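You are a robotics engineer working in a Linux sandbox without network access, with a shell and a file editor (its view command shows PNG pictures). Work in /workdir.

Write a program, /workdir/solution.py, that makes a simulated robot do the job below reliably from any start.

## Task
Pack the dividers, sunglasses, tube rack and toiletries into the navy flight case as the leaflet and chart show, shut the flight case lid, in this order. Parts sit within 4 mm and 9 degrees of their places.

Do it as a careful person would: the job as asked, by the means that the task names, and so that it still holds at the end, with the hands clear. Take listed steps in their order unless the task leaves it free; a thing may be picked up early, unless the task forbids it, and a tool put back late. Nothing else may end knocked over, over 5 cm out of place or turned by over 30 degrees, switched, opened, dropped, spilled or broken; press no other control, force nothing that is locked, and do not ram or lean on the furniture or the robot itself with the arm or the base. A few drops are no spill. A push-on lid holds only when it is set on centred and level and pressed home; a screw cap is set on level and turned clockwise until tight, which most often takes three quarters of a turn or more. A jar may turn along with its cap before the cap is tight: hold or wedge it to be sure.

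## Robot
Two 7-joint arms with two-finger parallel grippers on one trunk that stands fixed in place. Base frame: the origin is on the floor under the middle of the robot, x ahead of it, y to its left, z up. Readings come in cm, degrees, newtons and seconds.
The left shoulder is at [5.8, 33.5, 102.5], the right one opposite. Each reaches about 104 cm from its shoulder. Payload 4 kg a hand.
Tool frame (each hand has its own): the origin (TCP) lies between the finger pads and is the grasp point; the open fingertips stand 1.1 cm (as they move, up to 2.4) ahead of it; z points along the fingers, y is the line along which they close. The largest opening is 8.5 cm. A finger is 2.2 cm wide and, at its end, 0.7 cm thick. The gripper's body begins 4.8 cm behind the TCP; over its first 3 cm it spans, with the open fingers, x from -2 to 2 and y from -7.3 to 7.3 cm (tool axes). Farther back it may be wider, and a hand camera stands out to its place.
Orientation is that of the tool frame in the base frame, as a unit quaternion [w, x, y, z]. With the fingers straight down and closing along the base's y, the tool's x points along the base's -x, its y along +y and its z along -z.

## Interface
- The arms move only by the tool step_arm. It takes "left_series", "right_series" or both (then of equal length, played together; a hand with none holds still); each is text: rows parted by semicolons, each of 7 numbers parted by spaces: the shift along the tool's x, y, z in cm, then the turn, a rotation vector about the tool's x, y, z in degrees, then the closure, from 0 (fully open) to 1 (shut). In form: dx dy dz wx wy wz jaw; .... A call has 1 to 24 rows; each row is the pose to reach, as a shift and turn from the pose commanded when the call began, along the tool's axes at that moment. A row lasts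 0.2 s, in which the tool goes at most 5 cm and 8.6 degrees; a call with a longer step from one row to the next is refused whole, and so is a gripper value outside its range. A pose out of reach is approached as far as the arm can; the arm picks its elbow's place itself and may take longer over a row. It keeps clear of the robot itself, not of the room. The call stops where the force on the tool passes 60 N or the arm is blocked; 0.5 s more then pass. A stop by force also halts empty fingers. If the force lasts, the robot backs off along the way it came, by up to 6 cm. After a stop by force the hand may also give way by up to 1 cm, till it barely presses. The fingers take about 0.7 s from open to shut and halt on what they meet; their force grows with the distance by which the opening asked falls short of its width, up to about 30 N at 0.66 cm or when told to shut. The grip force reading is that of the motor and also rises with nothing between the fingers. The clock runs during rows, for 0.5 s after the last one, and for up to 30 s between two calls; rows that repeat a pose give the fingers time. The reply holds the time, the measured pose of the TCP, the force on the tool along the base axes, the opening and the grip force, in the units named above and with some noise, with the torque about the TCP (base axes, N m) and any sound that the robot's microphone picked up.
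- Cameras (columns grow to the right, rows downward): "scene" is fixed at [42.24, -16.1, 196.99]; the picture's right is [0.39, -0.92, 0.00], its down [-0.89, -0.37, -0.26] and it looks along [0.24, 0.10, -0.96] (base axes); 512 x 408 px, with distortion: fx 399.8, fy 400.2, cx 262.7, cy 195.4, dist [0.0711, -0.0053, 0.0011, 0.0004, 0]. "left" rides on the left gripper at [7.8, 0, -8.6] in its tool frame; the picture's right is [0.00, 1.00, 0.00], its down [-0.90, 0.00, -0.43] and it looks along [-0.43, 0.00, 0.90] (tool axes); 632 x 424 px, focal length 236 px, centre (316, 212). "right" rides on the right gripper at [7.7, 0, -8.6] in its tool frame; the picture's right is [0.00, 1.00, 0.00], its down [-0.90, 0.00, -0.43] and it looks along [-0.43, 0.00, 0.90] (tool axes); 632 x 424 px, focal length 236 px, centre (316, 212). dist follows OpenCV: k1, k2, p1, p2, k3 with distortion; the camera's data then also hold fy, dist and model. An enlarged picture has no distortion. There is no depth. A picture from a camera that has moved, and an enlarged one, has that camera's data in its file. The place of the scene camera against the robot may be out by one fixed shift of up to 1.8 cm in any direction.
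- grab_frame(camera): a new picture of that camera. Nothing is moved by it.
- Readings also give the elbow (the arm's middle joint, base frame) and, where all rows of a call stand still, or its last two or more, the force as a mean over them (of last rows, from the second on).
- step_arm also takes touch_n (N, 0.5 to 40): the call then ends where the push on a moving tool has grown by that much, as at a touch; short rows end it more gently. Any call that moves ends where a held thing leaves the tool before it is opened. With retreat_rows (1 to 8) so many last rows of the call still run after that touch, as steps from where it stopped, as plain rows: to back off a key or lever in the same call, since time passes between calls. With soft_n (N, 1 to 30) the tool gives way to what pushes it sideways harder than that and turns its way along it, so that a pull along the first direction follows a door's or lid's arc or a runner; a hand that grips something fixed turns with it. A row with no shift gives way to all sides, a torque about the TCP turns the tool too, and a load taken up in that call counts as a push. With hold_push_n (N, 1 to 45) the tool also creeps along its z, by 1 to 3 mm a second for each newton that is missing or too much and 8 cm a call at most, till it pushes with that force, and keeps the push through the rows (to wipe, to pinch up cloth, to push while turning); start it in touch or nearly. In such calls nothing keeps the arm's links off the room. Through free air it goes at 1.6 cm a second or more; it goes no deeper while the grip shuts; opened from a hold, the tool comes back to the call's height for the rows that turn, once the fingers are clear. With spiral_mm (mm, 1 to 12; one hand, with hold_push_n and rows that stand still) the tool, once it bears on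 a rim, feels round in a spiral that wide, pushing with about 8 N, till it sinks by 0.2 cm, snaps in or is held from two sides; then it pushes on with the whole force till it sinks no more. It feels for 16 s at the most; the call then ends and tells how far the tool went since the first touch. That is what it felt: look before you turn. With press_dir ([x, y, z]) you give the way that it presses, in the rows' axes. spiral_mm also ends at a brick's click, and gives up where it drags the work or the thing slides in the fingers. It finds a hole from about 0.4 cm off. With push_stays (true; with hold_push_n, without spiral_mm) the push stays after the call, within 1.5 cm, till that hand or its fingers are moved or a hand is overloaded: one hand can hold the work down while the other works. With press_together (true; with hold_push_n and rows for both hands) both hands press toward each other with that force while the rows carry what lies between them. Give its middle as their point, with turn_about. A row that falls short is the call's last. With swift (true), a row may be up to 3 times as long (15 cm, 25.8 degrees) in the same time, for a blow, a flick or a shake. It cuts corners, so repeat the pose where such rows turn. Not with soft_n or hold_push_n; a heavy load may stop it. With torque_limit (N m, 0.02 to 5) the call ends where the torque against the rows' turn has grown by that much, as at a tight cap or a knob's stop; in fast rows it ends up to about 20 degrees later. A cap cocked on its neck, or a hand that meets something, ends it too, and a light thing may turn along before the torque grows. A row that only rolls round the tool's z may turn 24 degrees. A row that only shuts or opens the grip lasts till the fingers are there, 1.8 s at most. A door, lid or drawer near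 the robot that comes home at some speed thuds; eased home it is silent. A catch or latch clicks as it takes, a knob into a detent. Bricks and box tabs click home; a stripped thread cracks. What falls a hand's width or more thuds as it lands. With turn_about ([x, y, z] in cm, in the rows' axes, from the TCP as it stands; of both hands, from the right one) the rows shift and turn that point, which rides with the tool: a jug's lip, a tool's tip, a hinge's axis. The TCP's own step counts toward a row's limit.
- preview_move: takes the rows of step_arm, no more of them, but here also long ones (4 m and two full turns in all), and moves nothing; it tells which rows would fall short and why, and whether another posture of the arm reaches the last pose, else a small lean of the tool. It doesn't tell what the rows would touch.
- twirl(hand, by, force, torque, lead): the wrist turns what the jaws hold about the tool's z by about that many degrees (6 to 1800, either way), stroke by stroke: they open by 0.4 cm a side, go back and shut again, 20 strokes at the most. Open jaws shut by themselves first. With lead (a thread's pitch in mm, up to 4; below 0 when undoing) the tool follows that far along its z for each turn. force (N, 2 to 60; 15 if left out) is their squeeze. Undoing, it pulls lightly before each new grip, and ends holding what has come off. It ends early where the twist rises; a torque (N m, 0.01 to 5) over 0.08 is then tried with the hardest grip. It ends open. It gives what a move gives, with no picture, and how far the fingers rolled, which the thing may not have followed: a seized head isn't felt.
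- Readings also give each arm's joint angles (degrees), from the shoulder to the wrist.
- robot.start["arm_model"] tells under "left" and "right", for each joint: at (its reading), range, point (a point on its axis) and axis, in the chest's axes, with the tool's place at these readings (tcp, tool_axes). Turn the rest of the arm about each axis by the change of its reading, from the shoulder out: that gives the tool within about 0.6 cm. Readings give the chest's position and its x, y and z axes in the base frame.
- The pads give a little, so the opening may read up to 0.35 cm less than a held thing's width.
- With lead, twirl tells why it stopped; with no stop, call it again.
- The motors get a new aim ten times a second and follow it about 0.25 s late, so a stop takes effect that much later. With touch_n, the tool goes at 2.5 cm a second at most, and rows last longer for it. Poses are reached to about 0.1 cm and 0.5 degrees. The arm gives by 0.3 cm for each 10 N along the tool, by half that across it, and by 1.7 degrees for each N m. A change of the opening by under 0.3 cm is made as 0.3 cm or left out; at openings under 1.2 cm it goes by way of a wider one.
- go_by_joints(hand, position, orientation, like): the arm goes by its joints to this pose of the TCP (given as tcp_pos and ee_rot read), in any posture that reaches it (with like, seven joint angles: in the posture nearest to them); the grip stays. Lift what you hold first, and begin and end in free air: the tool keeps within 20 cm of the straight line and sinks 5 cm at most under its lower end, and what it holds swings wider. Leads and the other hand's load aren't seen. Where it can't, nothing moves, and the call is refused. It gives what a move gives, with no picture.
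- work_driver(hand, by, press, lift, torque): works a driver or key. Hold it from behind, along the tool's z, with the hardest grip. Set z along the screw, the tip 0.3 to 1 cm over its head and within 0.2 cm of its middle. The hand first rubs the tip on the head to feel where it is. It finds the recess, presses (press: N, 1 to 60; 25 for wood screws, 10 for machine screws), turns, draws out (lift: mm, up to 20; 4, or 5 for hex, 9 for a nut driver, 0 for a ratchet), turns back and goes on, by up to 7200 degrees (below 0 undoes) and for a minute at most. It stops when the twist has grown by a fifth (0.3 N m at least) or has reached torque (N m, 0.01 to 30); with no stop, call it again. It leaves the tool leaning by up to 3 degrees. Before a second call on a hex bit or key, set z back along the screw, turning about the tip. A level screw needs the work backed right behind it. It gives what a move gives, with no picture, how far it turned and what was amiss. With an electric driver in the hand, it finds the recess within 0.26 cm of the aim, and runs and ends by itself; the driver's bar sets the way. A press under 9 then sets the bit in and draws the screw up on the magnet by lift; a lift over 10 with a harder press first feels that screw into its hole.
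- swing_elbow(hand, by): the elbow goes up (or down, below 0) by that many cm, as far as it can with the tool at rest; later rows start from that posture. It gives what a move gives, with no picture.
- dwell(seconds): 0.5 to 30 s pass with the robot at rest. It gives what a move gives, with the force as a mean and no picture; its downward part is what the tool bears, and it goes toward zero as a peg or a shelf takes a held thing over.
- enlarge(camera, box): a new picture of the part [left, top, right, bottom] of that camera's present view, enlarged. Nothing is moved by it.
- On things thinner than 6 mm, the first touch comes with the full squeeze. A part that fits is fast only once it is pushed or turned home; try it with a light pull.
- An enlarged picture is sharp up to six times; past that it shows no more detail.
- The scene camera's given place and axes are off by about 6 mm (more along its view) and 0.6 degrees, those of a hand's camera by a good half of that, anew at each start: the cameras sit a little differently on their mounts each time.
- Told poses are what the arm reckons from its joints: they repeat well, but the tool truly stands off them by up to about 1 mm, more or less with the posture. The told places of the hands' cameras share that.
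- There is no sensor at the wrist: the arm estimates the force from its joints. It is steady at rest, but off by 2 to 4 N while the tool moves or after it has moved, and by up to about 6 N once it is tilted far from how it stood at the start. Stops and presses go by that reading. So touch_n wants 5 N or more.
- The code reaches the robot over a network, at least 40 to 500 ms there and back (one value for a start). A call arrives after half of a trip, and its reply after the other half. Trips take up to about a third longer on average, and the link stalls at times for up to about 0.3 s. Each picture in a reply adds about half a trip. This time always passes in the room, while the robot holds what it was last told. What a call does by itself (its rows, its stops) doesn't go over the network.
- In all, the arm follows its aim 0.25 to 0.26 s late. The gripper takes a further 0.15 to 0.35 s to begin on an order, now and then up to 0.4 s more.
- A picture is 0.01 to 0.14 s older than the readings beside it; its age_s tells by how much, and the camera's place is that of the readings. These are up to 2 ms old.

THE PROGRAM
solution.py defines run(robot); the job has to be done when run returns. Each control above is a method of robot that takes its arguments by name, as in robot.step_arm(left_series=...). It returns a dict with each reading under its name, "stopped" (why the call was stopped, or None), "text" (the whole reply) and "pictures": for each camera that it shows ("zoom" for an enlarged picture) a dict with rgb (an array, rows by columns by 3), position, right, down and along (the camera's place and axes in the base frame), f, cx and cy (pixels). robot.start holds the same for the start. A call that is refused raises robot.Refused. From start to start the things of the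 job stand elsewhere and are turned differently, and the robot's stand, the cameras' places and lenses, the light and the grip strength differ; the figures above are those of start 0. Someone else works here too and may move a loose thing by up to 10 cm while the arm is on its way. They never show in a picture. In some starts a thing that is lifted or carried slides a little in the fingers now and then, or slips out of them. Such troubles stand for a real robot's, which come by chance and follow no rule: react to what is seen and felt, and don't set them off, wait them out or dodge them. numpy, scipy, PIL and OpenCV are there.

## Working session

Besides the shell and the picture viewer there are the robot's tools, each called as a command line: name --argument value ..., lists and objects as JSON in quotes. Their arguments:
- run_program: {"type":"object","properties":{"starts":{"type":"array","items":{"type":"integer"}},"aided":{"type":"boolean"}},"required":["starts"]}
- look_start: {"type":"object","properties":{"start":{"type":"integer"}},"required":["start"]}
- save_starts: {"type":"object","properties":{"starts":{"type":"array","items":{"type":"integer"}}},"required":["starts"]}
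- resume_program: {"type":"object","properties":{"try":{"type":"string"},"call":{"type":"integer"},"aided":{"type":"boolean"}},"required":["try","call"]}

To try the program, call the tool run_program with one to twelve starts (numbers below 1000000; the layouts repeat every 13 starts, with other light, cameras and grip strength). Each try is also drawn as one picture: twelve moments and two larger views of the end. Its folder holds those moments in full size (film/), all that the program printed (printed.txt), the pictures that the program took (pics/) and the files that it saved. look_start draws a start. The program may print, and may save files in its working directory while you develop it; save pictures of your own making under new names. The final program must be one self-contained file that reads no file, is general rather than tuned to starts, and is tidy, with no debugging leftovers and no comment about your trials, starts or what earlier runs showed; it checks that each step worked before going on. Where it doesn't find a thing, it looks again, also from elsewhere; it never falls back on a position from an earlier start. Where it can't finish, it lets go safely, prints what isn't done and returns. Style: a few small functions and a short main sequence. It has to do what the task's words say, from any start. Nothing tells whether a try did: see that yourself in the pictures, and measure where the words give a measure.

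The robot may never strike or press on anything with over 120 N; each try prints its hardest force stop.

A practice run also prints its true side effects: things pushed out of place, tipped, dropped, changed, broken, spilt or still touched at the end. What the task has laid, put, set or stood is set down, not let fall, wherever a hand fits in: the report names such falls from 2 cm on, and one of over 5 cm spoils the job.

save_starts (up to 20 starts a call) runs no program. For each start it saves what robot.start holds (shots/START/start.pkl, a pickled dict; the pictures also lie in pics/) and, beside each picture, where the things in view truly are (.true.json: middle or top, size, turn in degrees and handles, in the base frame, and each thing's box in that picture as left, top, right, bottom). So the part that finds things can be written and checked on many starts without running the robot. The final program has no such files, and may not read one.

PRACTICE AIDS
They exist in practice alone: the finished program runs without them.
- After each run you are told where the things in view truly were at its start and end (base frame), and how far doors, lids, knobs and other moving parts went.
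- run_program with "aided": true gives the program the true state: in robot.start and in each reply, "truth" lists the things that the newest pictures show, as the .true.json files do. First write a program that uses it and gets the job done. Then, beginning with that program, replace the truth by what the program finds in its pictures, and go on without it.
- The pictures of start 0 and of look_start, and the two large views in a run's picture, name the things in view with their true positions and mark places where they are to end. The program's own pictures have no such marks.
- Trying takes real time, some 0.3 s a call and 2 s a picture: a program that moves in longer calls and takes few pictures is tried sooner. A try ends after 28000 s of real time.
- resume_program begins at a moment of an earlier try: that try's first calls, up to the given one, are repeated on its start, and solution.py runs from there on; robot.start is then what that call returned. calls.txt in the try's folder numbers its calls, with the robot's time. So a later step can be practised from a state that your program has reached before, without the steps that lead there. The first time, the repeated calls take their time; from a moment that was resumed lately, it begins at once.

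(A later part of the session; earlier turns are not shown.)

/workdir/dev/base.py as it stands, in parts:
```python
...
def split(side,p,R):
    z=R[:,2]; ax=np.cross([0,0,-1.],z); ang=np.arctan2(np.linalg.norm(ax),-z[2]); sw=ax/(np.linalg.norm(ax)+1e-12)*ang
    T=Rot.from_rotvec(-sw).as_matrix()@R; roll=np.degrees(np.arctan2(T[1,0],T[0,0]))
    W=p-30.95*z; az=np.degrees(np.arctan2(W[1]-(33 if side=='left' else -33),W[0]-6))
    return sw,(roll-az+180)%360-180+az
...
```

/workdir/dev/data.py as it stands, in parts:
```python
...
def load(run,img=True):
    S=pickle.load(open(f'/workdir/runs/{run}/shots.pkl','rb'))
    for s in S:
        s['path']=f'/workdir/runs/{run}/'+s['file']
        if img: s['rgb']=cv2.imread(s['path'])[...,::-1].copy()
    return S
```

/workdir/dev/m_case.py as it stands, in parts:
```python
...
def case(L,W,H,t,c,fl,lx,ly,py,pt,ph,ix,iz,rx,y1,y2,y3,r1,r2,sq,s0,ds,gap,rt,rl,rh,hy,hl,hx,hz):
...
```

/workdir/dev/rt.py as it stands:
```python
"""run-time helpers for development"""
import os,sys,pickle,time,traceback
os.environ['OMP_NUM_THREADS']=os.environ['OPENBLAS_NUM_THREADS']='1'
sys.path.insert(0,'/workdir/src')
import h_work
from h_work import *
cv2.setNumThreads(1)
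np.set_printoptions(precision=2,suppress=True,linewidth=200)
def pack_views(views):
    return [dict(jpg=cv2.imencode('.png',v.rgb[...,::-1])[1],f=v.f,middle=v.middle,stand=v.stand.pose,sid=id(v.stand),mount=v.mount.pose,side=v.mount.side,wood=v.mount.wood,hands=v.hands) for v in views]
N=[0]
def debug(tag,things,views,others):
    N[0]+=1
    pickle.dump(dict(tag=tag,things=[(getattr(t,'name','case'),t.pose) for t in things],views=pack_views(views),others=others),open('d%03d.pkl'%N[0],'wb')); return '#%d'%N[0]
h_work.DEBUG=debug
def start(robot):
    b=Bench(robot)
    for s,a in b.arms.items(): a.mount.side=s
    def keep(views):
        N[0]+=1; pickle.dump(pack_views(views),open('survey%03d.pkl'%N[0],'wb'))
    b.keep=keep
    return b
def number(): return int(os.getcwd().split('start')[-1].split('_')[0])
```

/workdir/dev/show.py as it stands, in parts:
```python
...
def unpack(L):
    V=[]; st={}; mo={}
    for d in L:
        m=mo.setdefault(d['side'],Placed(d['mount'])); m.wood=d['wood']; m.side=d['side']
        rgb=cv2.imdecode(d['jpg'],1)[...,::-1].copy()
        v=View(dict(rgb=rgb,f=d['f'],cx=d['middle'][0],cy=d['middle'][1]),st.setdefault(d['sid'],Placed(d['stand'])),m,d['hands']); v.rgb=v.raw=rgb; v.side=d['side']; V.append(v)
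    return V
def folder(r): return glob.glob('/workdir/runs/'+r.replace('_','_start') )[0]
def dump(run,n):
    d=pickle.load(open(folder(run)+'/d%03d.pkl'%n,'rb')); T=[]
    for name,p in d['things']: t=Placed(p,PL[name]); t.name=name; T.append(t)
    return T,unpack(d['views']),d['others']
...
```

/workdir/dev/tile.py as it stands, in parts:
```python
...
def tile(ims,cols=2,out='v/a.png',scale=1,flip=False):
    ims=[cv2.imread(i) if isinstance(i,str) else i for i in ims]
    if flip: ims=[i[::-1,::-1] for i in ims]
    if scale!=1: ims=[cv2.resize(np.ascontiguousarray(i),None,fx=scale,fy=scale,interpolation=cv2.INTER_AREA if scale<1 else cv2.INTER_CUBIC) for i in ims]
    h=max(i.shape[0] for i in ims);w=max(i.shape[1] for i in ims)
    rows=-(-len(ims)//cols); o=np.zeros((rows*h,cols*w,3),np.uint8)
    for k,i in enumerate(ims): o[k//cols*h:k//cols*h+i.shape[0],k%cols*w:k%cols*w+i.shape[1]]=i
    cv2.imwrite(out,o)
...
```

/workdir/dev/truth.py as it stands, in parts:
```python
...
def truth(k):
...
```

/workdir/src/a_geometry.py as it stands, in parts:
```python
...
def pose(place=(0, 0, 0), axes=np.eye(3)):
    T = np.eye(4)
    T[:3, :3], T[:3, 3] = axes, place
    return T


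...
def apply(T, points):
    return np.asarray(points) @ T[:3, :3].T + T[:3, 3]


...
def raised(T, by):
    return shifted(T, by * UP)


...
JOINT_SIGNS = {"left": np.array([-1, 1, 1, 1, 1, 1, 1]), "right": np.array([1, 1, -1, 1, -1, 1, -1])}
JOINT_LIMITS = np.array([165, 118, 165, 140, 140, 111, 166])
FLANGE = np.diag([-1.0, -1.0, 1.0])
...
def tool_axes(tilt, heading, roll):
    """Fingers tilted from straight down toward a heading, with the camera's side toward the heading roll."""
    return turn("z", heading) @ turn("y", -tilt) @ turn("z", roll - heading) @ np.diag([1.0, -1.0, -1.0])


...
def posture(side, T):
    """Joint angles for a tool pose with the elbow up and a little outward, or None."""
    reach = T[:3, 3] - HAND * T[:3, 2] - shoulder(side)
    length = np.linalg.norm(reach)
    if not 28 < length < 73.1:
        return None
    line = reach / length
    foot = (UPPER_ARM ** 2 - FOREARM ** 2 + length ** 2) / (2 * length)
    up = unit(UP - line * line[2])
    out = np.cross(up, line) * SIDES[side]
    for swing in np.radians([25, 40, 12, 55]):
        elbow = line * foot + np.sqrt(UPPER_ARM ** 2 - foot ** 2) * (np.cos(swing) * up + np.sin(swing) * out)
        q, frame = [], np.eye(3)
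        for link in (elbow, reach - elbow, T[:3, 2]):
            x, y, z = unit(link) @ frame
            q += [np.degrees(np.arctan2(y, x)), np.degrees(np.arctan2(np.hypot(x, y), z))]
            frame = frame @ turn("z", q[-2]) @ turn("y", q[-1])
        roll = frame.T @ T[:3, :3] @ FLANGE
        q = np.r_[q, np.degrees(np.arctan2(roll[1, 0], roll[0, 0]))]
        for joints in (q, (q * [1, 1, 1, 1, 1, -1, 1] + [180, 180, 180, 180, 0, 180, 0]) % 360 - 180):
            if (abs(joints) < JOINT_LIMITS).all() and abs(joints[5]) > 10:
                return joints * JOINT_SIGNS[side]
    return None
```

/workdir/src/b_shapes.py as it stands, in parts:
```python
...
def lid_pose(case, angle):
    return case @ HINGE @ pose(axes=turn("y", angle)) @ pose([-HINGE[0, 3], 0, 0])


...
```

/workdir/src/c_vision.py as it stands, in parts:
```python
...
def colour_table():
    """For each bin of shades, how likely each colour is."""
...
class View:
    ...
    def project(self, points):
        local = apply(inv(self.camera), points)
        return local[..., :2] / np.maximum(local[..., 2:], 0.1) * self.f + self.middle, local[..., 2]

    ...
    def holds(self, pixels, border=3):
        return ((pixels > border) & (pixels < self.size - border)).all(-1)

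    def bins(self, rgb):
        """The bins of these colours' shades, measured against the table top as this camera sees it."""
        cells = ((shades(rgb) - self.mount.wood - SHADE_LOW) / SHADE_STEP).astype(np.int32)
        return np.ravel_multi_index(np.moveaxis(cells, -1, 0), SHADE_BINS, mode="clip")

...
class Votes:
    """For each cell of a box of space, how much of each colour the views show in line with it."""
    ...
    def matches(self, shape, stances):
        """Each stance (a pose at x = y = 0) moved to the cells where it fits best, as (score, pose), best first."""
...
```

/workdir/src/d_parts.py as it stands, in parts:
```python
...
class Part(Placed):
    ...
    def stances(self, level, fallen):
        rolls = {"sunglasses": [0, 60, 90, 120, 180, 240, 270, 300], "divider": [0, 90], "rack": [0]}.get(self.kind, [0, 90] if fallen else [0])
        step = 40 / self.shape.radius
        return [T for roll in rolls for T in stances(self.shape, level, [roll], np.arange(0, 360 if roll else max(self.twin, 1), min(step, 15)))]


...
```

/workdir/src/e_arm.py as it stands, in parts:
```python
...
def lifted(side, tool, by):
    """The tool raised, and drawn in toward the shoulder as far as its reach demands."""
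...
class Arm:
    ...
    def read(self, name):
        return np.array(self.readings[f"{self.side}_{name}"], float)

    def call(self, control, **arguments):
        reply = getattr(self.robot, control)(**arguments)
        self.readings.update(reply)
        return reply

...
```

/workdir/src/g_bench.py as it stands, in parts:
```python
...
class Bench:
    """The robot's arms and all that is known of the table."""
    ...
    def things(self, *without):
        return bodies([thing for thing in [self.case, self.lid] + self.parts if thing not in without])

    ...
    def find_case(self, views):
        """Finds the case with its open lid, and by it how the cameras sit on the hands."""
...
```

View /workdir/v/a.png

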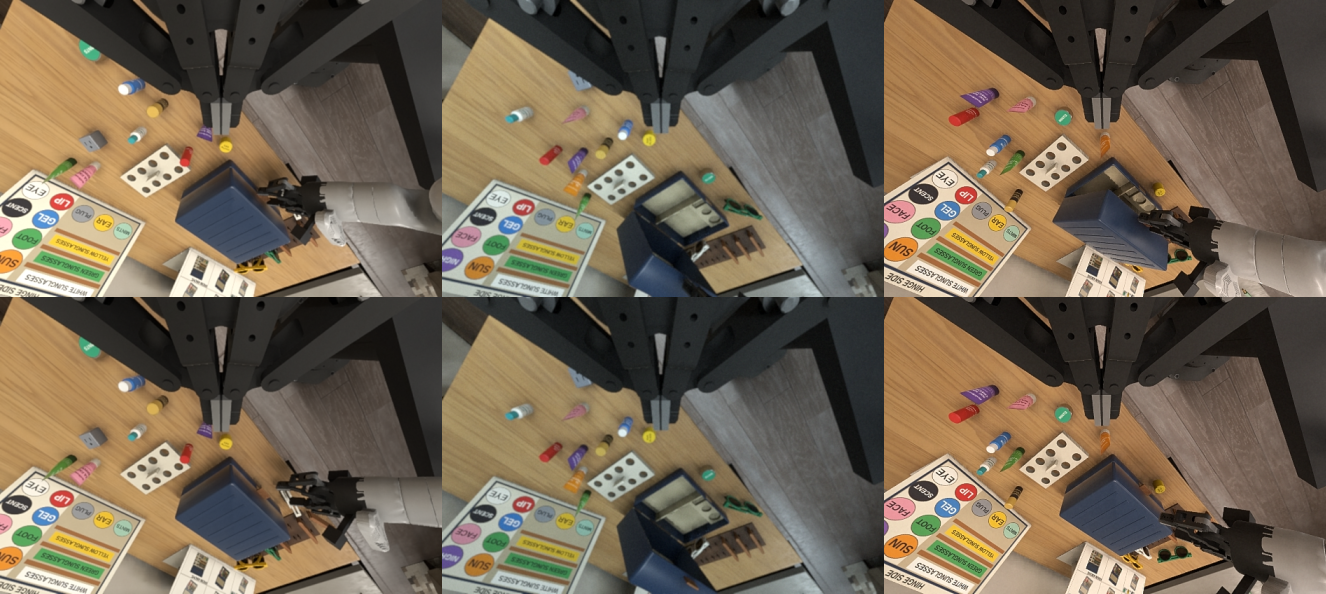

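View /workdir/runs/013_start0/film.png

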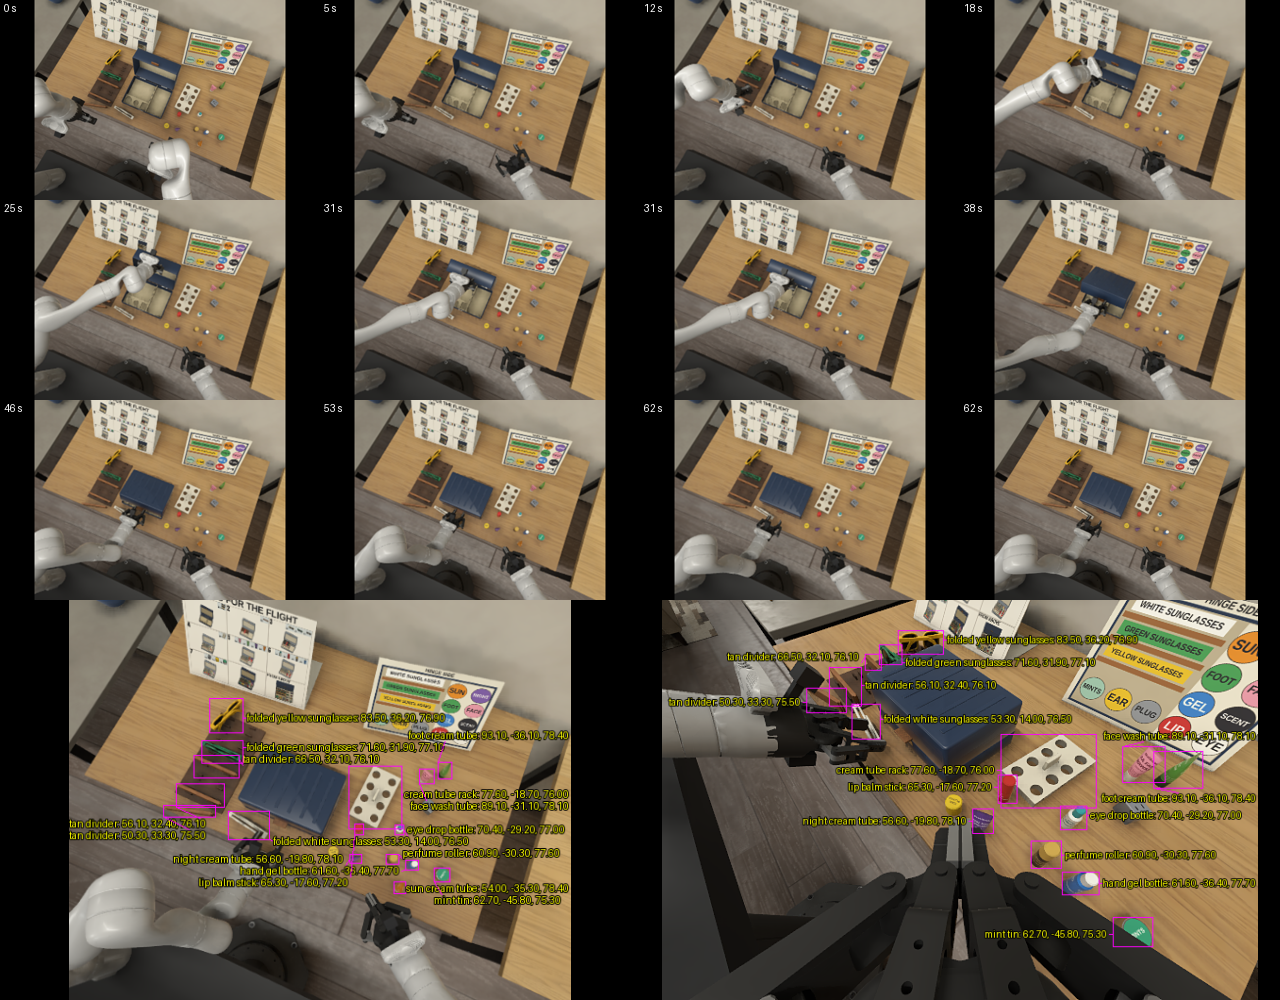

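```bash
cd /workdir/dev; export OMP_NUM_THREADS=1 OPENBLAS_NUM_THREADS=1; cat > t_crop.py <<'E'
from show import *
def crop(V,P,half,n=2,size=330):
    ims=[]
    for v in V:
        q,z=v.project(P)
        if z>0 and v.holds(q,40): ims.append((v.f/z,v,q,z))
    ims.sort(key=lambda a:-a[0]); out=[]
    for s,v,q,z in ims[:n]:
        h=int(half*s); im=cv2.getRectSubPix(v.raw[...,::-1].copy(),(2*h,2*h),tuple(map(float,q))); out.append(cv2.resize(np.clip(im*1.2,0,255).astype(np.uint8),(size,size),interpolation=cv2.INTER_CUBIC)[::-1,::-1])
    return out
if __name__=='__main__':
    rows=[]
    for k in (1,3,4,7,12):
        V=unpack(pickle.load(open(folder('012_%d'%k)+'/survey001.pkl','rb')))
        t=[t for t in truth(k) if t['short']=='yellow'][0]
        rows.append(np.vstack(crop(V,np.array(t['centre']),13)))
    cv2.imwrite('/workdir/v/a.png',np.hstack(rows))
E
python t_crop.py
```

```text
(no output)
```

View /workdir/v/a.png

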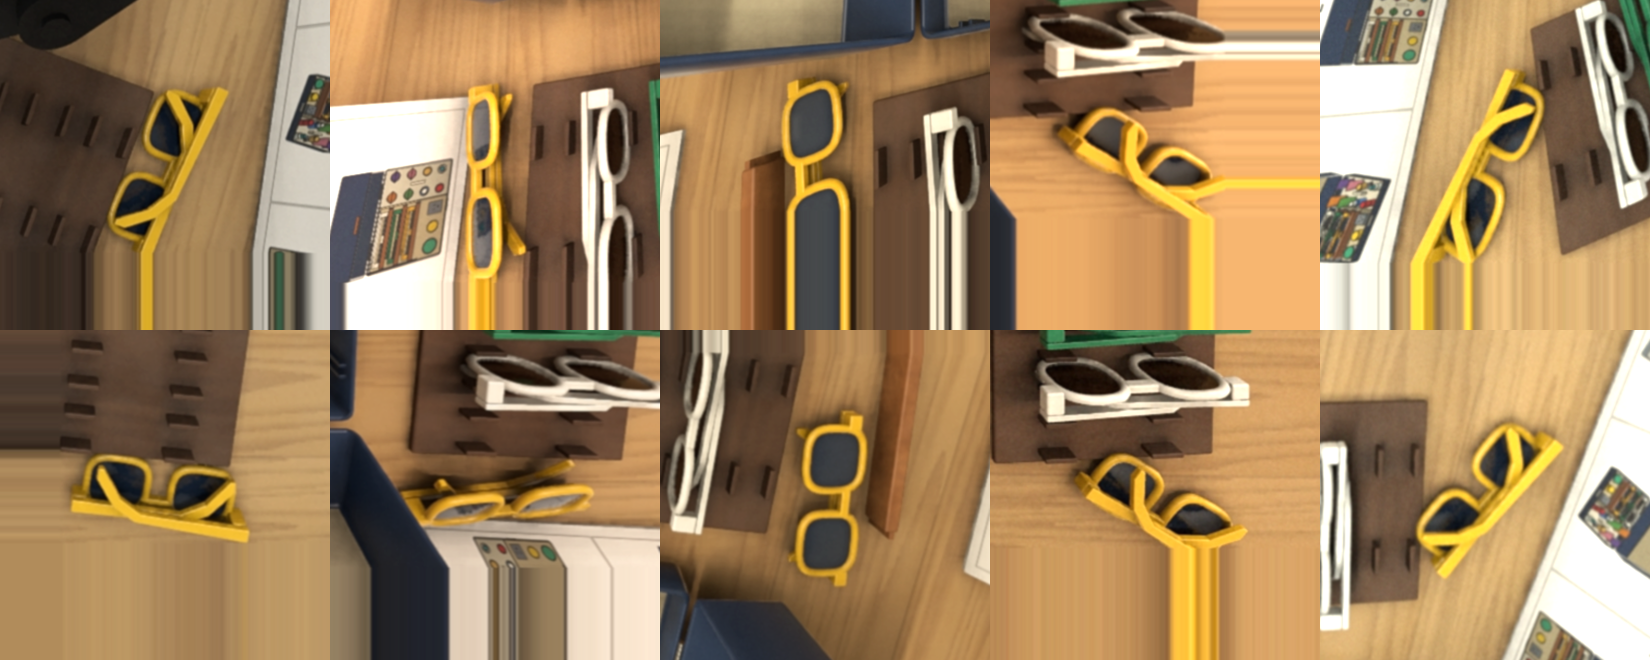

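```bash
cd /workdir/runs; for s in 0 6 9 11; do echo "== $s"; grep -n -B4 -E "left the tool|refused|missed" 012_start$s/printed_full.txt | grep -vE "File|raise|Traceback|\^\^|arm.travel|close_on" | cut -c1-190 | head -42; done; grep -c gripped 012_start*/printed_full.txt
```

```text
== 0
80-  gripped 1.48 of 1.2 30.2 [-0.3  0.1 -3.1]
81-  askew [0.35 6.21]
82-  measure [ 0.5  29.84] hold [ 0.91  0.18  0.07 -2.35  2.76  0.07] stand [-0. -0.  0.] #24
83-  put t26 h84 r-89 packing True
84:refused it found no way there; nothing moved
85:refused it found no way there; nothing moved
86:refused it found no way there; nothing moved
87:refused it found no way there; nothing moved
--
94-a_geometry.Trouble: the right arm finds no clear way (np.float64(0.9370807413073048), 3.0, np.float64(1.3386867732961498))
95-time 344.09 44.14 314.4
96-face wash right grip [0.  0.  4.5] 2.9 t25 h-21 r158 cost 0.26 opening 6.4
97:refused it found no way there; nothing moved
98:refused it found no way there; nothing moved
99:refused it found no way there; nothing moved
100:refused it found no way there; nothing moved
--
107-a_geometry.Trouble: the right arm finds no clear way (1.5, 3.0, 3.0)
108-time 346.48 44.8 316.0
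109-hand gel right grip [0.  0.  4.5] 2.4 t0 h14 r46 cost 0.02 opening 5.9
110:refused it found no way there; nothing moved
111:refused it found no way there; nothing moved
--
149-  gripped 2.36 of 2.4 29.9 [-0.6  1.7 -0.4]
150-  askew [0.14 1.11]
151-  measure [ 0.46 27.32] hold [-0.18 -0.02 -0.13  1.39 -2.61 16.76] stand [0. 0. 0.] #40
152-  put t5 h7 r-151 packing True
153:refused it found no way there; nothing moved
--
177:a_geometry.Trouble: the right arm was stopped on its way: stopped (right hand): the held thing left the tool; the commanded pose is now the measured one
--
215-  gripped 3.96 of 4.0 30.0 [ 0.9 -0.1 -0.8]
216-  askew [0.07 2.2 ]
217-  measure [ 0.36 50.89] hold [-0.05 -0.02 -0.   -0.17 -1.05  1.32] stand [-0.  0. -0.] #63
218-  put t6 h46 r-130 packing True
219:refused it found no way there; nothing moved
220:refused it found no way there; nothing moved
221:refused it found no way there; nothing moved
222:refused it found no way there; nothing moved
== 6
31:a_geometry.Trouble: the right arm was stopped on its way: stopped (right hand): the held thing left the tool; the commanded pose is now the measured one
--
52-  gripped 1.4 of 1.2 29.5 [-1.  -0.2  0.5]
53-  askew [0.05 0.44]
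54-  measure [ 0.64 51.85] hold [-0.15  0.13  0.03 -1.41 -0.99  2.23] stand [ 0.02 -0.    0.01] #12
55-  put t15 h83 r-88 packing True
56:refused it found no way there; nothing moved
57:refused it found no way there; nothing moved
58:refused it found no way there; nothing moved
59:refused it found no way there; nothing moved
--
203:a_geometry.Trouble: the fingers missed the mint tin
== 9
31:a_geometry.Trouble: the fingers missed the tube rack
--
109-  gripped 1.77 of 1.8 37.7 [-0.7 -1.2  0. ]
110-  askew [0.08 0.89]
111-  measure [ 0.61 32.59] hold [ 0.07  0.02  0.01  1.84 -0.09  6.76] stand [-0. -0. -0.] #32
112-  put t15 h27 r-152 packing True
113:refused it found no way there; nothing moved
114:refused it found no way there; nothing moved
115:refused it found no way there; nothing moved
116:refused it found no way there; nothing moved
--
161-  gripped 1.56 of 1.56 37.7 [-0.6  0.  -0.7]
162-  askew [0.13 1.39]
163-  measure [ 0.68 25.05] hold [-0.07  0.    0.06  0.51 -0.72  2.51] stand [0. 0. 0.] #46
164-  put t7 h24 r-156 packing True
165:refused it found no way there; nothing moved
166:refused it found no way there; nothing moved
167:refused it found no way there; nothing moved
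168:refused it found no way there; nothing moved
--
196-  gripped 3.2 of 3.2 37.8 [0.  0.1 2.7]
197-  askew [0.18 2.28]
198-  measure [ 0.59 18.93] hold [-0.16  0.02  0.01 -2.23 -3.   -1.04] stand [-0.  0.  0.] #55
199-  put t3 h-179 r143 packing True
200:refused it found no way there; nothing moved
201:refused it found no way there; nothing moved
202:refused it found no way there; nothing moved
203:refused it found no way there; nothing moved
--
214-  gripped 3.91 of 4.0 37.7 [-2.7  0.1 -0.2]
215-  askew [0.05 0.93]
216-  measure [ 0.3  38.12] hold [-0.08  0.02  0.11 -0.49 -1.41 -2.17] stand [ 0. -0.  0.] #57
217-  put t6 h44 r-134 packing True
218:refused it found no way there; nothing moved
219:refused it found no way there; nothing moved
220:refused it found no way there; nothing moved
221:refused it found no way there; nothing moved
== 11
29:a_geometry.Trouble: the fingers missed the tube rack
--
173-  gripped 3.4 of 3.4 30.4 [-1.  -0.2  0.5]
174-  askew [0.08 1.16]
175-  measure [ 0.42 36.57] hold [-0.13  0.15  0.03 -1.54 -1.52 -1.19] stand [0. 0. 0.] #59
176-  put t2 h44 r-1 packing True
177:refused it found no way there; nothing moved
178:refused it found no way there; nothing moved
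179:refused it found no way there; nothing moved
180:refused it found no way there; nothing moved
--
204-  gripped 3.96 of 4.0 30.9 [-1.1 -0.7  0.7]
205-  askew [0.05 1.62]
206-  measure [ 0.31 26.55] hold [ 0.1   0.04 -0.09  1.24 -1.21  1.35] stand [ 0.  0. -0.] #66
207-  put t1 h86 r133 packing True
208:refused it found no way there; nothing moved
209:refused it found no way there; nothing moved
210:refused it found no way there; nothing moved
211:refused it found no way there; nothing moved
012_start0/printed_full.txt:11
012_start1/printed_full.txt:5
012_start10/printed_full.txt:11
012_start11/printed_full.txt:12
012_start12/printed_full.txt:3
012_start2/printed_full.txt:12
012_start3/printed_full.txt:5
012_start4/printed_full.txt:4
012_start5/printed_full.txt:4
012_start6/printed_full.txt:11
012_start7/printed_full.txt:5
012_start9/printed_full.txt:12
```

```bash
cd /workdir/runs; for s in 0 6 9 11; do echo "== $s"; grep -n -i -m6 "refus" 012_start$s/calls.txt | cut -c1-100; done; awk '$2>305 && $2<318' 012_start0/calls.txt | tr '\n' ';'; head -3 012_start0/calls.txt; sed -n 76,80p 012_start0/printed_full.txt | cut -c1-150;  sed -n 2,31p 012_start6/printed_full.txt | grep -vE "found|File|\^" | cut -c1-150; sed -n 148,177p 012_start0/printed_full.txt | grep -vE "found|File|\^" | cut -c1-150
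```

```text
== 0
== 6
== 9
== 11
202 307.3 s go_by_joints;203 309.4 s go_by_joints;204 311.0 s go_by_joints;205 313.3 s step_arm;206 314.4 s step_arm;207 316.0 s step_arm;1 2.7 s go_by_joints
2 5.1 s go_by_joints
3 6.7 s step_arm
  rests [   0.17   -0.4     0.3    11.22   -5.87 -176.29]
time 327.74 42.77 281.4
foot cream right grip [0.  0.  7.1] 1.2 t28 h4 r-175 cost 0.97 opening 4.7
  confirm 0.57 43.43 [ 0.09 -0.21 -0.15 -0.76  2.41 -5.57] #23
  gripped 1.48 of 1.2 30.2 [-0.3  0.1 -3.1]
missing ['white sunglasses', 'green sunglasses', 'yellow sunglasses'] case [67.98  4.96 74.01] [ 0.12  0.12  0.29  0.07 -0.01  0.01] [-0.12  0.05 -0.5
time 274.88 45.14
tube rack right grip [0. 0. 3.] 0.72 t0 h3 r0 cost 0.04 opening 4.2
  confirm 0.91 246.23 [ 0.05  0.03 -0.06 -0.02 -0.01 -0.02] #2
  gripped 0.81 of 0.72 29.2 [ 0.1 -0.7  2.3]
  askew [0.14 0.37]
  measure [  0.88 224.51] hold [ 0.01  0.   -0.04 -0.27 -0.05 -0.  ] stand [ 0.    0.01 -0.01] #3
  put t0 h77 r0 packing True
Traceback (most recent call last):
a_geometry.Trouble: the right arm was stopped on its way: stopped (right hand): the held thing left the tool; the commanded pose is now the measured o
  confirm 0.69 34.61 [-0.11 -0.05 -0.03 -0.45  0.62 -0.43] #39
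  gripped 2.36 of 2.4 29.9 [-0.6  1.7 -0.4]
  askew [0.14 1.11]
  measure [ 0.46 27.32] hold [-0.18 -0.02 -0.13  1.39 -2.61 16.76] stand [0. 0. 0.] #40
  put t5 h7 r-151 packing True
  measure [ 0.47 23.61] [ 0.71 41.29] hold [-0.02 -0.05  0.03  0.41  1.57 -0.03] stand [0.6  0.25 0.33] #41
  measure [ 0.13 19.72] [ 0.37 40.35] hold [ 0.04  0.04 -0.01 -0.24  0.12  0.04] stand [ 0.02  0.   -0.01] #42
  miss [ 0.14 -0.09 -0.03 -0.31 -0.5  -0.17]
  measure [ 0.13 19.5 ] [ 0.38 39.33] hold [ 0.02  0.   -0.01 -0.07 -0.11  0.02] stand [0.04 0.   0.  ] #43
  miss [-0.08 -0.    0.01  0.06  0.4   0.21]
  measure [ 0.13 16.79] [ 0.37 39.33] hold [ 0.    0.01  0.01 -0.17 -0.11  0.02] stand [-0.01  0.05  0.02] #44
  miss [ 0.08 -0.02  0.05 -0.3  -0.35  0.1 ]
  down True [ 0.   -0.01 -0.02 -0.08  0.   -0.09] [-1.  -0.7  2.8]
  confirm 0.28 24.38 [-0.47 -0.23 -0.37  0.56 -0.67 -1.14] #45
  rests [-0.47 -0.23 -0.37  0.56 -0.67 -1.14]
time 425.72 47.79 456.8
eye drops right grip [0.  0.  5.4] 1.56 t15 h-42 r137 cost 0.11 opening 5.1
  confirm 0.7 43.17 [ 0.01 -0.23 -0.17  0.05  0.36  1.26] #46
  gripped 1.6 of 1.56 29.8 [ 0.1  1.9 -2.3]
  askew [0.14 1.56]
  measure [ 0.54 29.87] hold [-0.01 -0.08  0.16 -0.34  2.27 -1.94] stand [ 0.  0. -0.] #47
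  put t17 h42 r-133 packing True
Traceback (most recent call last):
a_geometry.Trouble: the right arm was stopped on its way: stopped (right hand): the held thing left the tool; the commanded pose is now the measured o
```

```bash
cd /workdir; cat > solution.py <<'E'
import sys; sys.path.insert(0,'/workdir/dev')
from rt import *
def run(robot):
    r=robot.start
    arm=Arm(robot,'right',dict(r))
    print(r['right_joint angles'],r['right_elbow'],r['right_tcp_pos'],r['left_joint angles'],r['left_elbow'])
    print([j['range'] for j in r['arm_model']['right']['joints']] if 'arm_model' in r else list(r))
    print('mine',posture('right',arm.tool))
    def go(T,like):
        try:
            kw={} if like is None else dict(like=np.array(like).tolist())
            arm.call('go_by_joints',hand='right',position=T[:3,3].tolist(),orientation=np.roll(Rotation.from_matrix(T[:3,:3]).as_quat(),1).tolist(),**kw)
            print('went',arm.read('joint angles')); return True
        except robot.Refused as e: print('refused',e)
    T=lifted('right',arm.tool,5)
    print(posture('right',T))
    go(T,posture('right',T)) or go(T,None) or go(raised(arm.tool,1),arm.read('joint angles'))
    T=pose((69,-1,88),tool_axes(26,84,-89)); print(posture('right',T))
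    go(T,posture('right',T)) or go(T,None)
E
```

```text
(no output)
```

resume_program --try "012_start0" --call 206

```text
start 0: the program crashed; ended at 315 s after 0 calls; force stops 0; side effects: none; picture: runs/014_start0/film.png
truly, at the start (base frame, cm): tan divider middle [56.1, 32.4, 76.1], turned -92.0 degrees; tan divider middle [50.3, 33.3, 75.5], turned 104.0 degrees; tan divider middle [66.5, 32.1, 76.1], turned -92.0 degrees; folded white sunglasses middle [53.3, 14.0, 76.5], turned -99.0 degrees; folded green sunglasses middle [71.6, 31.9, 77.1], turned -92.0 degrees; folded yellow sunglasses middle [83.5, 36.2, 76.9], turned 163.0 degrees; cream tube rack middle [77.6, -18.7, 76.0], turned -95.0 degrees; sun cream tube middle [54.0, -35.3, 78.4], turned 4.0 degrees; night cream tube middle [56.6, -19.8, 78.1], turned 118.0 degrees; foot cream tube middle [93.1, -36.1, 78.4], turned -179.0 degrees; face wash tube middle [89.1, -31.1, 78.1], turned 69.0 degrees; hand gel bottle middle [61.6, -36.4, 77.7], turned 165.0 degrees; perfume roller middle [60.9, -30.3, 77.6], turned 24.0 degrees; lip balm stick middle [65.3, -17.6, 77.2], turned -99.0 degrees; eye drop bottle middle [70.4, -29.2, 77.0], turned -74.0 degrees; mint tin middle [62.7, -45.8, 75.3], turned -16.0 degrees
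truly, at the end (base frame, cm): tan divider middle [56.1, 32.4, 76.1], turned -92.0 degrees; tan divider middle [50.3, 33.3, 75.5], turned 104.0 degrees; tan divider middle [66.5, 32.1, 76.1], turned -92.0 degrees; folded white sunglasses middle [53.3, 14.0, 76.5], turned -99.0 degrees; folded green sunglasses middle [71.6, 31.9, 77.1], turned -92.0 degrees; folded yellow sunglasses middle [83.5, 36.2, 76.9], turned 163.0 degrees; cream tube rack middle [68.3, -3.4, 78.3], turned -90.0 degrees; sun cream tube middle [61.9, -6.2, 78.9], turned -101.0 degrees; night cream tube middle [61.7, -0.5, 78.7], turned 87.0 degrees; face wash tube middle [89.1, -31.1, 78.1], turned 69.0 degrees; hand gel bottle middle [61.6, -36.4, 77.7], turned 165.0 degrees; perfume roller middle [60.9, -30.3, 77.6], turned 24.0 degrees; lip balm stick middle [65.3, -17.6, 77.2], turned -99.0 degrees; eye drop bottle middle [70.4, -29.2, 77.0], turned -74.0 degrees; mint tin middle [62.7, -45.8, 75.3], turned -16.0 degrees; earplug pot middle [56.1, -13.2, 75.5], turned 116.0 degrees
[-4.2, 50.0, -48.5, 19.0, -123.0, -40.2, 0.8] [37.79, -36.11, 129.89] [95.39, -29.95, 137.44] [-87.4, 27.6, -57.2, 119.6, -45.4, 48.1, 116.8] [5.99, 52.01, 139.99]
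Traceback (most recent call last):
  File "solution.py", line 7, in run
    print([j['range'] for j in r['arm_model']['right']['joints']] if 'arm_model' in r else list(r))
                               ~~~~~~~~~~~~~~~~~~~~~~~^^^^^^^^^^
KeyError: 'joints'
```

```bash
cd /workdir; python - <<'E'
s=open('src/a_geometry.py').read()
old=s[s.index("        for joints in (q, (q * [1, 1, 1, 1, 1, -1, 1]"):]
new='''        if abs(q[4]) > 120:
            q = (q * [1, 1, 1, 1, 1, -1, 1] + [180, 180, 180, 180, 0, 180, 0]) % 360 - 180
        if (abs(q) < JOINT_LIMITS).all() and abs(q[5]) > 10:
            return q * JOINT_SIGNS[side]
    return None
'''
s=s.replace(old,new).replace("JOINT_LIMITS = np.array([165, 118, 165, 140, 140, 111, 166])","JOINT_LIMITS = np.array([160, 115, 160, 138, 135, 109, 155])")
open('src/a_geometry.py','w').write(s)
E
cd dev; cat t_lab.py t_em.py; cat > sv.py <<'E'
from show import *
import g_bench
from g_bench import *
class R: start={}
def surveyed(k):
    run='011_8' if k==8 else '012_%d'%k
    V=unpack(pickle.load(open(folder(run)+'/survey001.pkl','rb')))
    b=Bench(R)
    for v in V: b.arms[v.side].mount=v.mount
    f='/workdir/dev/cache/case%d.pkl'%k
    if os.path.exists(f):
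        b.case.pose,ms,st=pickle.load(open(f,'rb')); b.lid.pose=lid_pose(b.case.pose,100)
        for s in ms: b.arms[s].mount.pose=ms[s]
        for v,p in zip(V,st): v.stand.pose=p
    else:
        b.find_case(V); pickle.dump((b.case.pose,{s:a.mount.pose for s,a in b.arms.items()},[v.stand.pose for v in V]),open(f,'wb'))
    return b,V
import os
E
mkdir -p cache; python - <<'E'
import pickle
r=pickle.load(open('/workdir/shots/0/start.pkl','rb'))['arm_model']['right']
print({k:(v['range'] if isinstance(v,dict) and 'range' in v else '') for k,v in r.items()} if isinstance(r,dict) else [j.get('range') for j in r]); print(str(r)[:300])
E
```

```text
from off import *
import collections
D=collections.defaultdict(list); rng=np.random.default_rng(0)
for k in sorted(RUNS):
    V,M,P,C,L=load_gt(k); Tr=truth(k)
    for v in V:
        if v.name not in('tile','case'): continue
        lab,own=labels(P+[C,L],v); sh=shades(v.rgb)-v.mount.wood
        def add(n,m,cap=300):
            x=sh[m]; D[n].append(x[rng.permutation(len(x))[:cap]])
        for c in np.unique(lab[lab>=0]):
            add(COLOURS[c],cv2.erode((lab==c).astype(np.uint8),np.ones((3,3) if COLOURS[c] not in('navy','lining') else (9,9)))>0)
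        x,y=np.meshgrid(np.arange(632),np.arange(424)); r=v.rays(np.c_[x.ravel(),y.ravel()]+.5); e=v.camera[:3,3]; X=(e+r*((74-e[2])/np.minimum(r[:,2],-1e-3))[:,None]).reshape(424,632,3)
        fre=cv2.erode((lab==-1).astype(np.uint8),np.ones((7,7)))>0; cy=C.pose[1,3]
        ok=fre&(X[...,0]>49)&(X[...,0]<88)&(X[...,1]>-50)&(X[...,1]<cy+12)
        near=cv2.dilate((lab>=0).astype(np.uint8),np.ones((31,31)))>0
        add('wood',ok&~near); add('shade',ok&near)
        add('tray',fre&(X[...,0]>56)&(X[...,0]<78)&(X[...,1]>cy+20)&(X[...,1]<cy+32))
        add('paper',fre&(X[...,0]>102)&(X[...,0]<130)&(X[...,1]>cy+20)&(X[...,1]<cy+50)&(v.name=='tile'))
pickle.dump({n:np.vstack(x) for n,x in D.items()},open('samples.pkl','wb'))
print({n:sum(map(len,x)) for n,x in D.items()})
from viz import *
D=pickle.load(open('samples.pkl','rb')); rng=np.random.default_rng(0)
if 'grey' not in D: D['grey']=rng.normal(size=(3000,3))*[.04,.07,.3]+[-.29,.47,-.35]
keep={'tray':lambda x:(x[:,2]<-.3)&(abs(x[:,0])<.2)&(x[:,1]>.05-.0)&(x[:,1]<.45),'paper':lambda x:(x[:,2]>-.4)&(x[:,0]<-.1)&(x[:,0]>-.33)&(x[:,1]>.1),
 'wood':lambda x:(abs(x[:,0])<.12)&(abs(x[:,1])<.3),'shade':lambda x:(abs(x[:,0]-.03)<.14)&(abs(x[:,1])<.35)&(x[:,2]<-.1),
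 'orange':lambda x:x[:,1]<-.3,'yellow':lambda x:x[:,1]<-.3,'leaf':lambda x:x[:,0]<-.3,'green':lambda x:x[:,0]<-.4,'mint':lambda x:x[:,0]<-.5,'teal':lambda x:x[:,0]<-.5,'blue':lambda x:x[:,0]<-.42,'purple':lambda x:x[:,1]>.5,'red':lambda x:x[:,0]>.4,
 'black':lambda x:x[:,2]<-.7,'white':lambda x:(x[:,2]>-.8)&(x[:,0]<-.07),'navy':lambda x:(x[:,0]<-.25),'moss':lambda x:x[:,0]<-.2,'gold':lambda x:x[:,1]<-.12}
out=[];ims=[]
for n,x in D.items():
    x0=x[rng.permutation(len(x))[:8000]]; x=x0[keep[n](x0)] if n in keep else x0
    mu=np.median(x,0); S=np.cov(x.T)
    for it in range(40):
        d=x-mu; m=(d@np.linalg.inv(S)*d).sum(1); w=(4+3)/(4+m); mu=w@x/w.sum(); S=(d*w[:,None]).T@d/len(x)+np.diag([.012,.02,.03])**2*.5
    S=S*1.25; out.append((n,{'wood':6,'shade':3,'tray':1.5,'navy':2,'lining':1.5,'paper':1.,'black':1.5,'steel':.3}.get(n,1),mu,S))
    sd=np.sqrt(np.diag(S)); C=S/np.outer(sd,sd); print('%7s'%n,mu,sd,C[[0,0,1],[1,2,2]],round(len(x)/len(x0),2))
    im=np.full((230,380,3),255,np.uint8); A=lambda p:(int(120+p[0]*75),int(100-p[1]*75)); B=lambda p:(int(340+p[2]*50),int(100-p[1]*75))
    cv2.line(im,(120,0),(120,230),(0,0,0));cv2.line(im,(340,0),(340,230),(0,0,0));cv2.line(im,(0,100),(380,100),(0,0,0))
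    for p in x0[:2500]: im[np.clip(A(p)[1],0,229),np.clip(A(p)[0],0,379)]=(200,80,0); im[np.clip(B(p)[1],0,229),np.clip(B(p)[0],0,379)]=(200,80,0)
    t=np.linspace(0,6.3,40); u=np.c_[np.cos(t),np.sin(t)]*2.5
    for ix,F in(([0,1],A),([2,1],B)):
        P=np.zeros((40,3)); P[:,ix]=mu[ix]+u@np.linalg.cholesky(S[np.ix_(ix,ix)]).T; cv2.polylines(im,[np.array([F(p) for p in P])],True,(0,0,255))
    cv2.putText(im,n,(5,20),0,.7,(0,0,0),2); ims.append(im)
pickle.dump(out,open('colours.pkl','wb')); tile(ims,5,'../v/a.png')
{'at': '', 'range': '', 'point': '', 'axis': '', 'slides': '', 'tcp': '', 'tool_axes': ''}
{'at': [-14.46, 15.49, -49.27, 78.16, 11.61, 91.5, 146.47], 'range': [[-175.0, 175.0], [-126.0, 126.0], [-175.0, 175.0], [2.0, 145.0], [-175.0, 175.0], [-117.0, 117.0], [-175.0, 175.0]], 'point': [[6.0, -33.0, -12.84], [5.87, -33.52, 0.0], [11.15, -35.54, 20.27], [16.24, -36.42, 40.68], [33.28, -24.
```

```bash
cd /workdir/dev; export OMP_NUM_THREADS=1 OPENBLAS_NUM_THREADS=1; cat > t_sg.py <<'E'
from sv import *
for k in map(int,sys.argv[1:]):
    b,V=surveyed(k); f='cache/votes%d.pkl'%k
    if os.path.exists(f): votes=pickle.load(open(f,'rb'))
    else: votes=Votes(V,(44,-62,b.level+.2),(104,58,b.level+9.5),.4,b.things()); pickle.dump(votes,open(f,'wb'))
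    for p in b.parts[3:6]:
        t=[t for t in truth(k) if t['short']==p.name.split()[0]][0]; t0=time.process_time()
        m=votes.matches(p.shape,p.stances(b.level+.2,False))
        d=np.array([np.linalg.norm(apply(T,p.shape.centre)-t['centre']) for s,T in m])
        ya=np.array([abs((np.degrees(np.arctan2(T[1,0],T[0,0]))-t['yaw']+90)%180-90) for s,T in m]); ti=np.array([np.degrees(np.arccos(T[2,2].clip(-1,1))) for s,T in m])
        ok=np.flatnonzero((d<1.0)&(ya<8)&(abs(ti-t['tilt'])<16))
        print(k,p.name[:5],'top',np.round([m[0][0],d[0],ya[0],ti[0]],2),'first ok',ok[:3],[round(float(m[i][0]),2) for i in ok[:1]],'%.1fs'%(time.process_time()-t0),flush=True)
E
python t_sg.py 0 1 2 3 4 5 6 > /tmp/a1 & python t_sg.py 7 8 9 10 11 12 > /tmp/a2; wait; cat /tmp/a1 /tmp/a2 | grep -v ^case
```

```text
0 white top [ 0.21 32.68  7.06 90.  ] first ok [ 36  70 236] [0.18] 0.4s
0 green top [0.29 1.1  4.23 0.  ] first ok [ 6 16 22] [0.26] 0.4s
0 yello top [0.34 0.43 1.04 0.  ] first ok [0 1 2] [0.34] 0.5s
1 white top [ 0.25 22.18 67.77  0.  ] first ok [19 57 68] [0.21] 0.4s
1 green top [0.3  0.45 1.03 0.  ] first ok [ 0  1 11] [0.3] 0.4s
1 yello top [  0.3    1.49   2.81 120.  ] first ok [ 6  8 11] [0.27] 0.4s
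2 white top [  0.25  46.58  68.25 120.  ] first ok [] [] 0.4s
2 green top [0.25 0.61 0.65 0.  ] first ok [ 0  6 21] [0.25] 0.4s
2 yello top [0.31 0.48 3.55 0.  ] first ok [  0   3 124] [0.31] 0.4s
3 white top [0.23 1.22 1.35 0.  ] first ok [25 27 29] [0.18] 0.4s
3 green top [0.27 0.77 4.23 0.  ] first ok [ 0  6 17] [0.27] 0.4s
3 yello top [  0.31   0.61   0.94 120.  ] first ok [0 1 2] [0.31] 0.4s
4 white top [0.21 1.37 3.65 0.  ] first ok [ 9 35 54] [0.19] 0.4s
4 green top [ 0.25  7.52 20.4   0.  ] first ok [29 39 44] [0.2] 0.4s
4 yello top [ 0.23 36.36 72.08 90.  ] first ok [] [] 0.4s
5 white top [0.24 1.07 2.65 0.  ] first ok [51 88] [0.19] 0.4s
5 green top [0.35 1.19 1.64 0.  ] first ok [1 2 3] [0.33] 0.4s
5 yello top [0.33 0.58 5.23 0.  ] first ok [0 1 4] [0.33] 0.4s
6 white top [ 0.21 35.75  6.06 90.  ] first ok [274] [0.14] 0.4s
6 green top [0.25 1.47 3.82 0.  ] first ok [ 74 340] [0.17] 0.4s
6 yello top [  0.22  51.17  31.64 180.  ] first ok [467 917 965] [0.14] 0.4s
7 white top [0.22 1.09 3.65 0.  ] first ok [45 50 67] [0.17] 0.4s
7 green top [0.25 1.45 3.65 0.  ] first ok [17 18 48] [0.19] 0.4s
7 yello top [ 0.31  0.52  2.43 90.  ] first ok [0 1 2] [0.31] 0.4s
8 white top [  0.28  33.14  19.06 180.  ] first ok [23 26 34] [0.22] 0.4s
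8 green top [ 0.28  1.48  6.53 60.  ] first ok [ 2 11 22] [0.27] 0.4s
8 yello top [  0.29  23.17   0.07 180.  ] first ok [15 67 87] [0.22] 0.4s
9 white top [ 0.25 23.41  8.94  0.  ] first ok [ 43  51 111] [0.18] 0.4s
9 green top [0.34 0.23 1.03 0.  ] first ok [0 1 2] [0.34] 0.4s
9 yello top [ 0.25 35.91  3.07  0.  ] first ok [31 99] [0.2] 0.4s
10 white top [ 0.25  1.24  1.75 60.  ] first ok [ 8  9 17] [0.22] 0.4s
10 green top [0.28 0.57 0.07 0.  ] first ok [0 1 3] [0.28] 0.4s
10 yello top [0.36 0.32 0.85 0.  ] first ok [0 1 8] [0.36] 0.4s
11 white top [ 0.21 39.85  0.94 90.  ] first ok [107] [0.16] 0.4s
11 green top [0.24 1.51 4.82 0.  ] first ok [326 587] [0.14] 0.4s
11 yello top [ 0.22  1.1   0.36 60.  ] first ok [24 36 52] [0.19] 0.4s
12 white top [ 0.24 41.18 12.94  0.  ] first ok [ 8 28] [0.2] 0.4s
12 green top [ 0.25  7.63 35.99  0.  ] first ok [ 7 30 39] [0.22] 0.4s
12 yello top [ 0.31  0.49  0.43 90.  ] first ok [0 5 6] [0.31] 0.4s
```

```bash
cd /workdir/dev; export OMP_NUM_THREADS=1 OPENBLAS_NUM_THREADS=1; cat > t_cls.py <<'E'
from sv import *
PAL=dict(wood=(222,170,110),shade=(150,110,70),tray=(90,55,35),navy=(30,50,110),lining=(170,160,130),paper=(200,200,255),black=(0,0,0),tan=(200,110,60),white=(255,255,255),green=(0,150,70),yellow=(255,220,0),cream=(255,240,190),orange=(255,130,0),purple=(130,60,200),plum=(80,20,100),leaf=(100,200,40),moss=(40,90,20),pink=(255,130,180),blue=(40,110,255),gold=(190,160,40),red=(230,0,0),teal=(0,180,190),steel=(140,150,150),mint=(90,230,170),grey=(110,110,130))
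pal=np.array([PAL[c] for c in COLOURS],np.float32)
def cls(v): return (colour_table()[0][v.bins(v.rgb)]@pal+ (1-colour_table()[0][v.bins(v.rgb)].sum(-1,keepdims=True))*[255,0,255]).astype(np.uint8)
if __name__=='__main__':
  ims=[]
  for k,n in ((6,'green'),(11,'green'),(2,'white')):
    b,V=surveyed(k); t=[t for t in truth(k) if t['short']==n][0]
    c=[(v.f/v.project(t['centre'])[1],i) for i,v in enumerate(V) if v.holds(v.project(t['centre'])[0],60)]; c.sort(reverse=True); print(len(c))
    for _,i in c[:4:2]: ims+=[V[i].rgb[::-1,::-1,::-1],cls(V[i])[::-1,::-1,::-1]]
  tile(ims,4,'../v/a.png',.65)
E
python t_cls.py
```

```text
6
4
4
```

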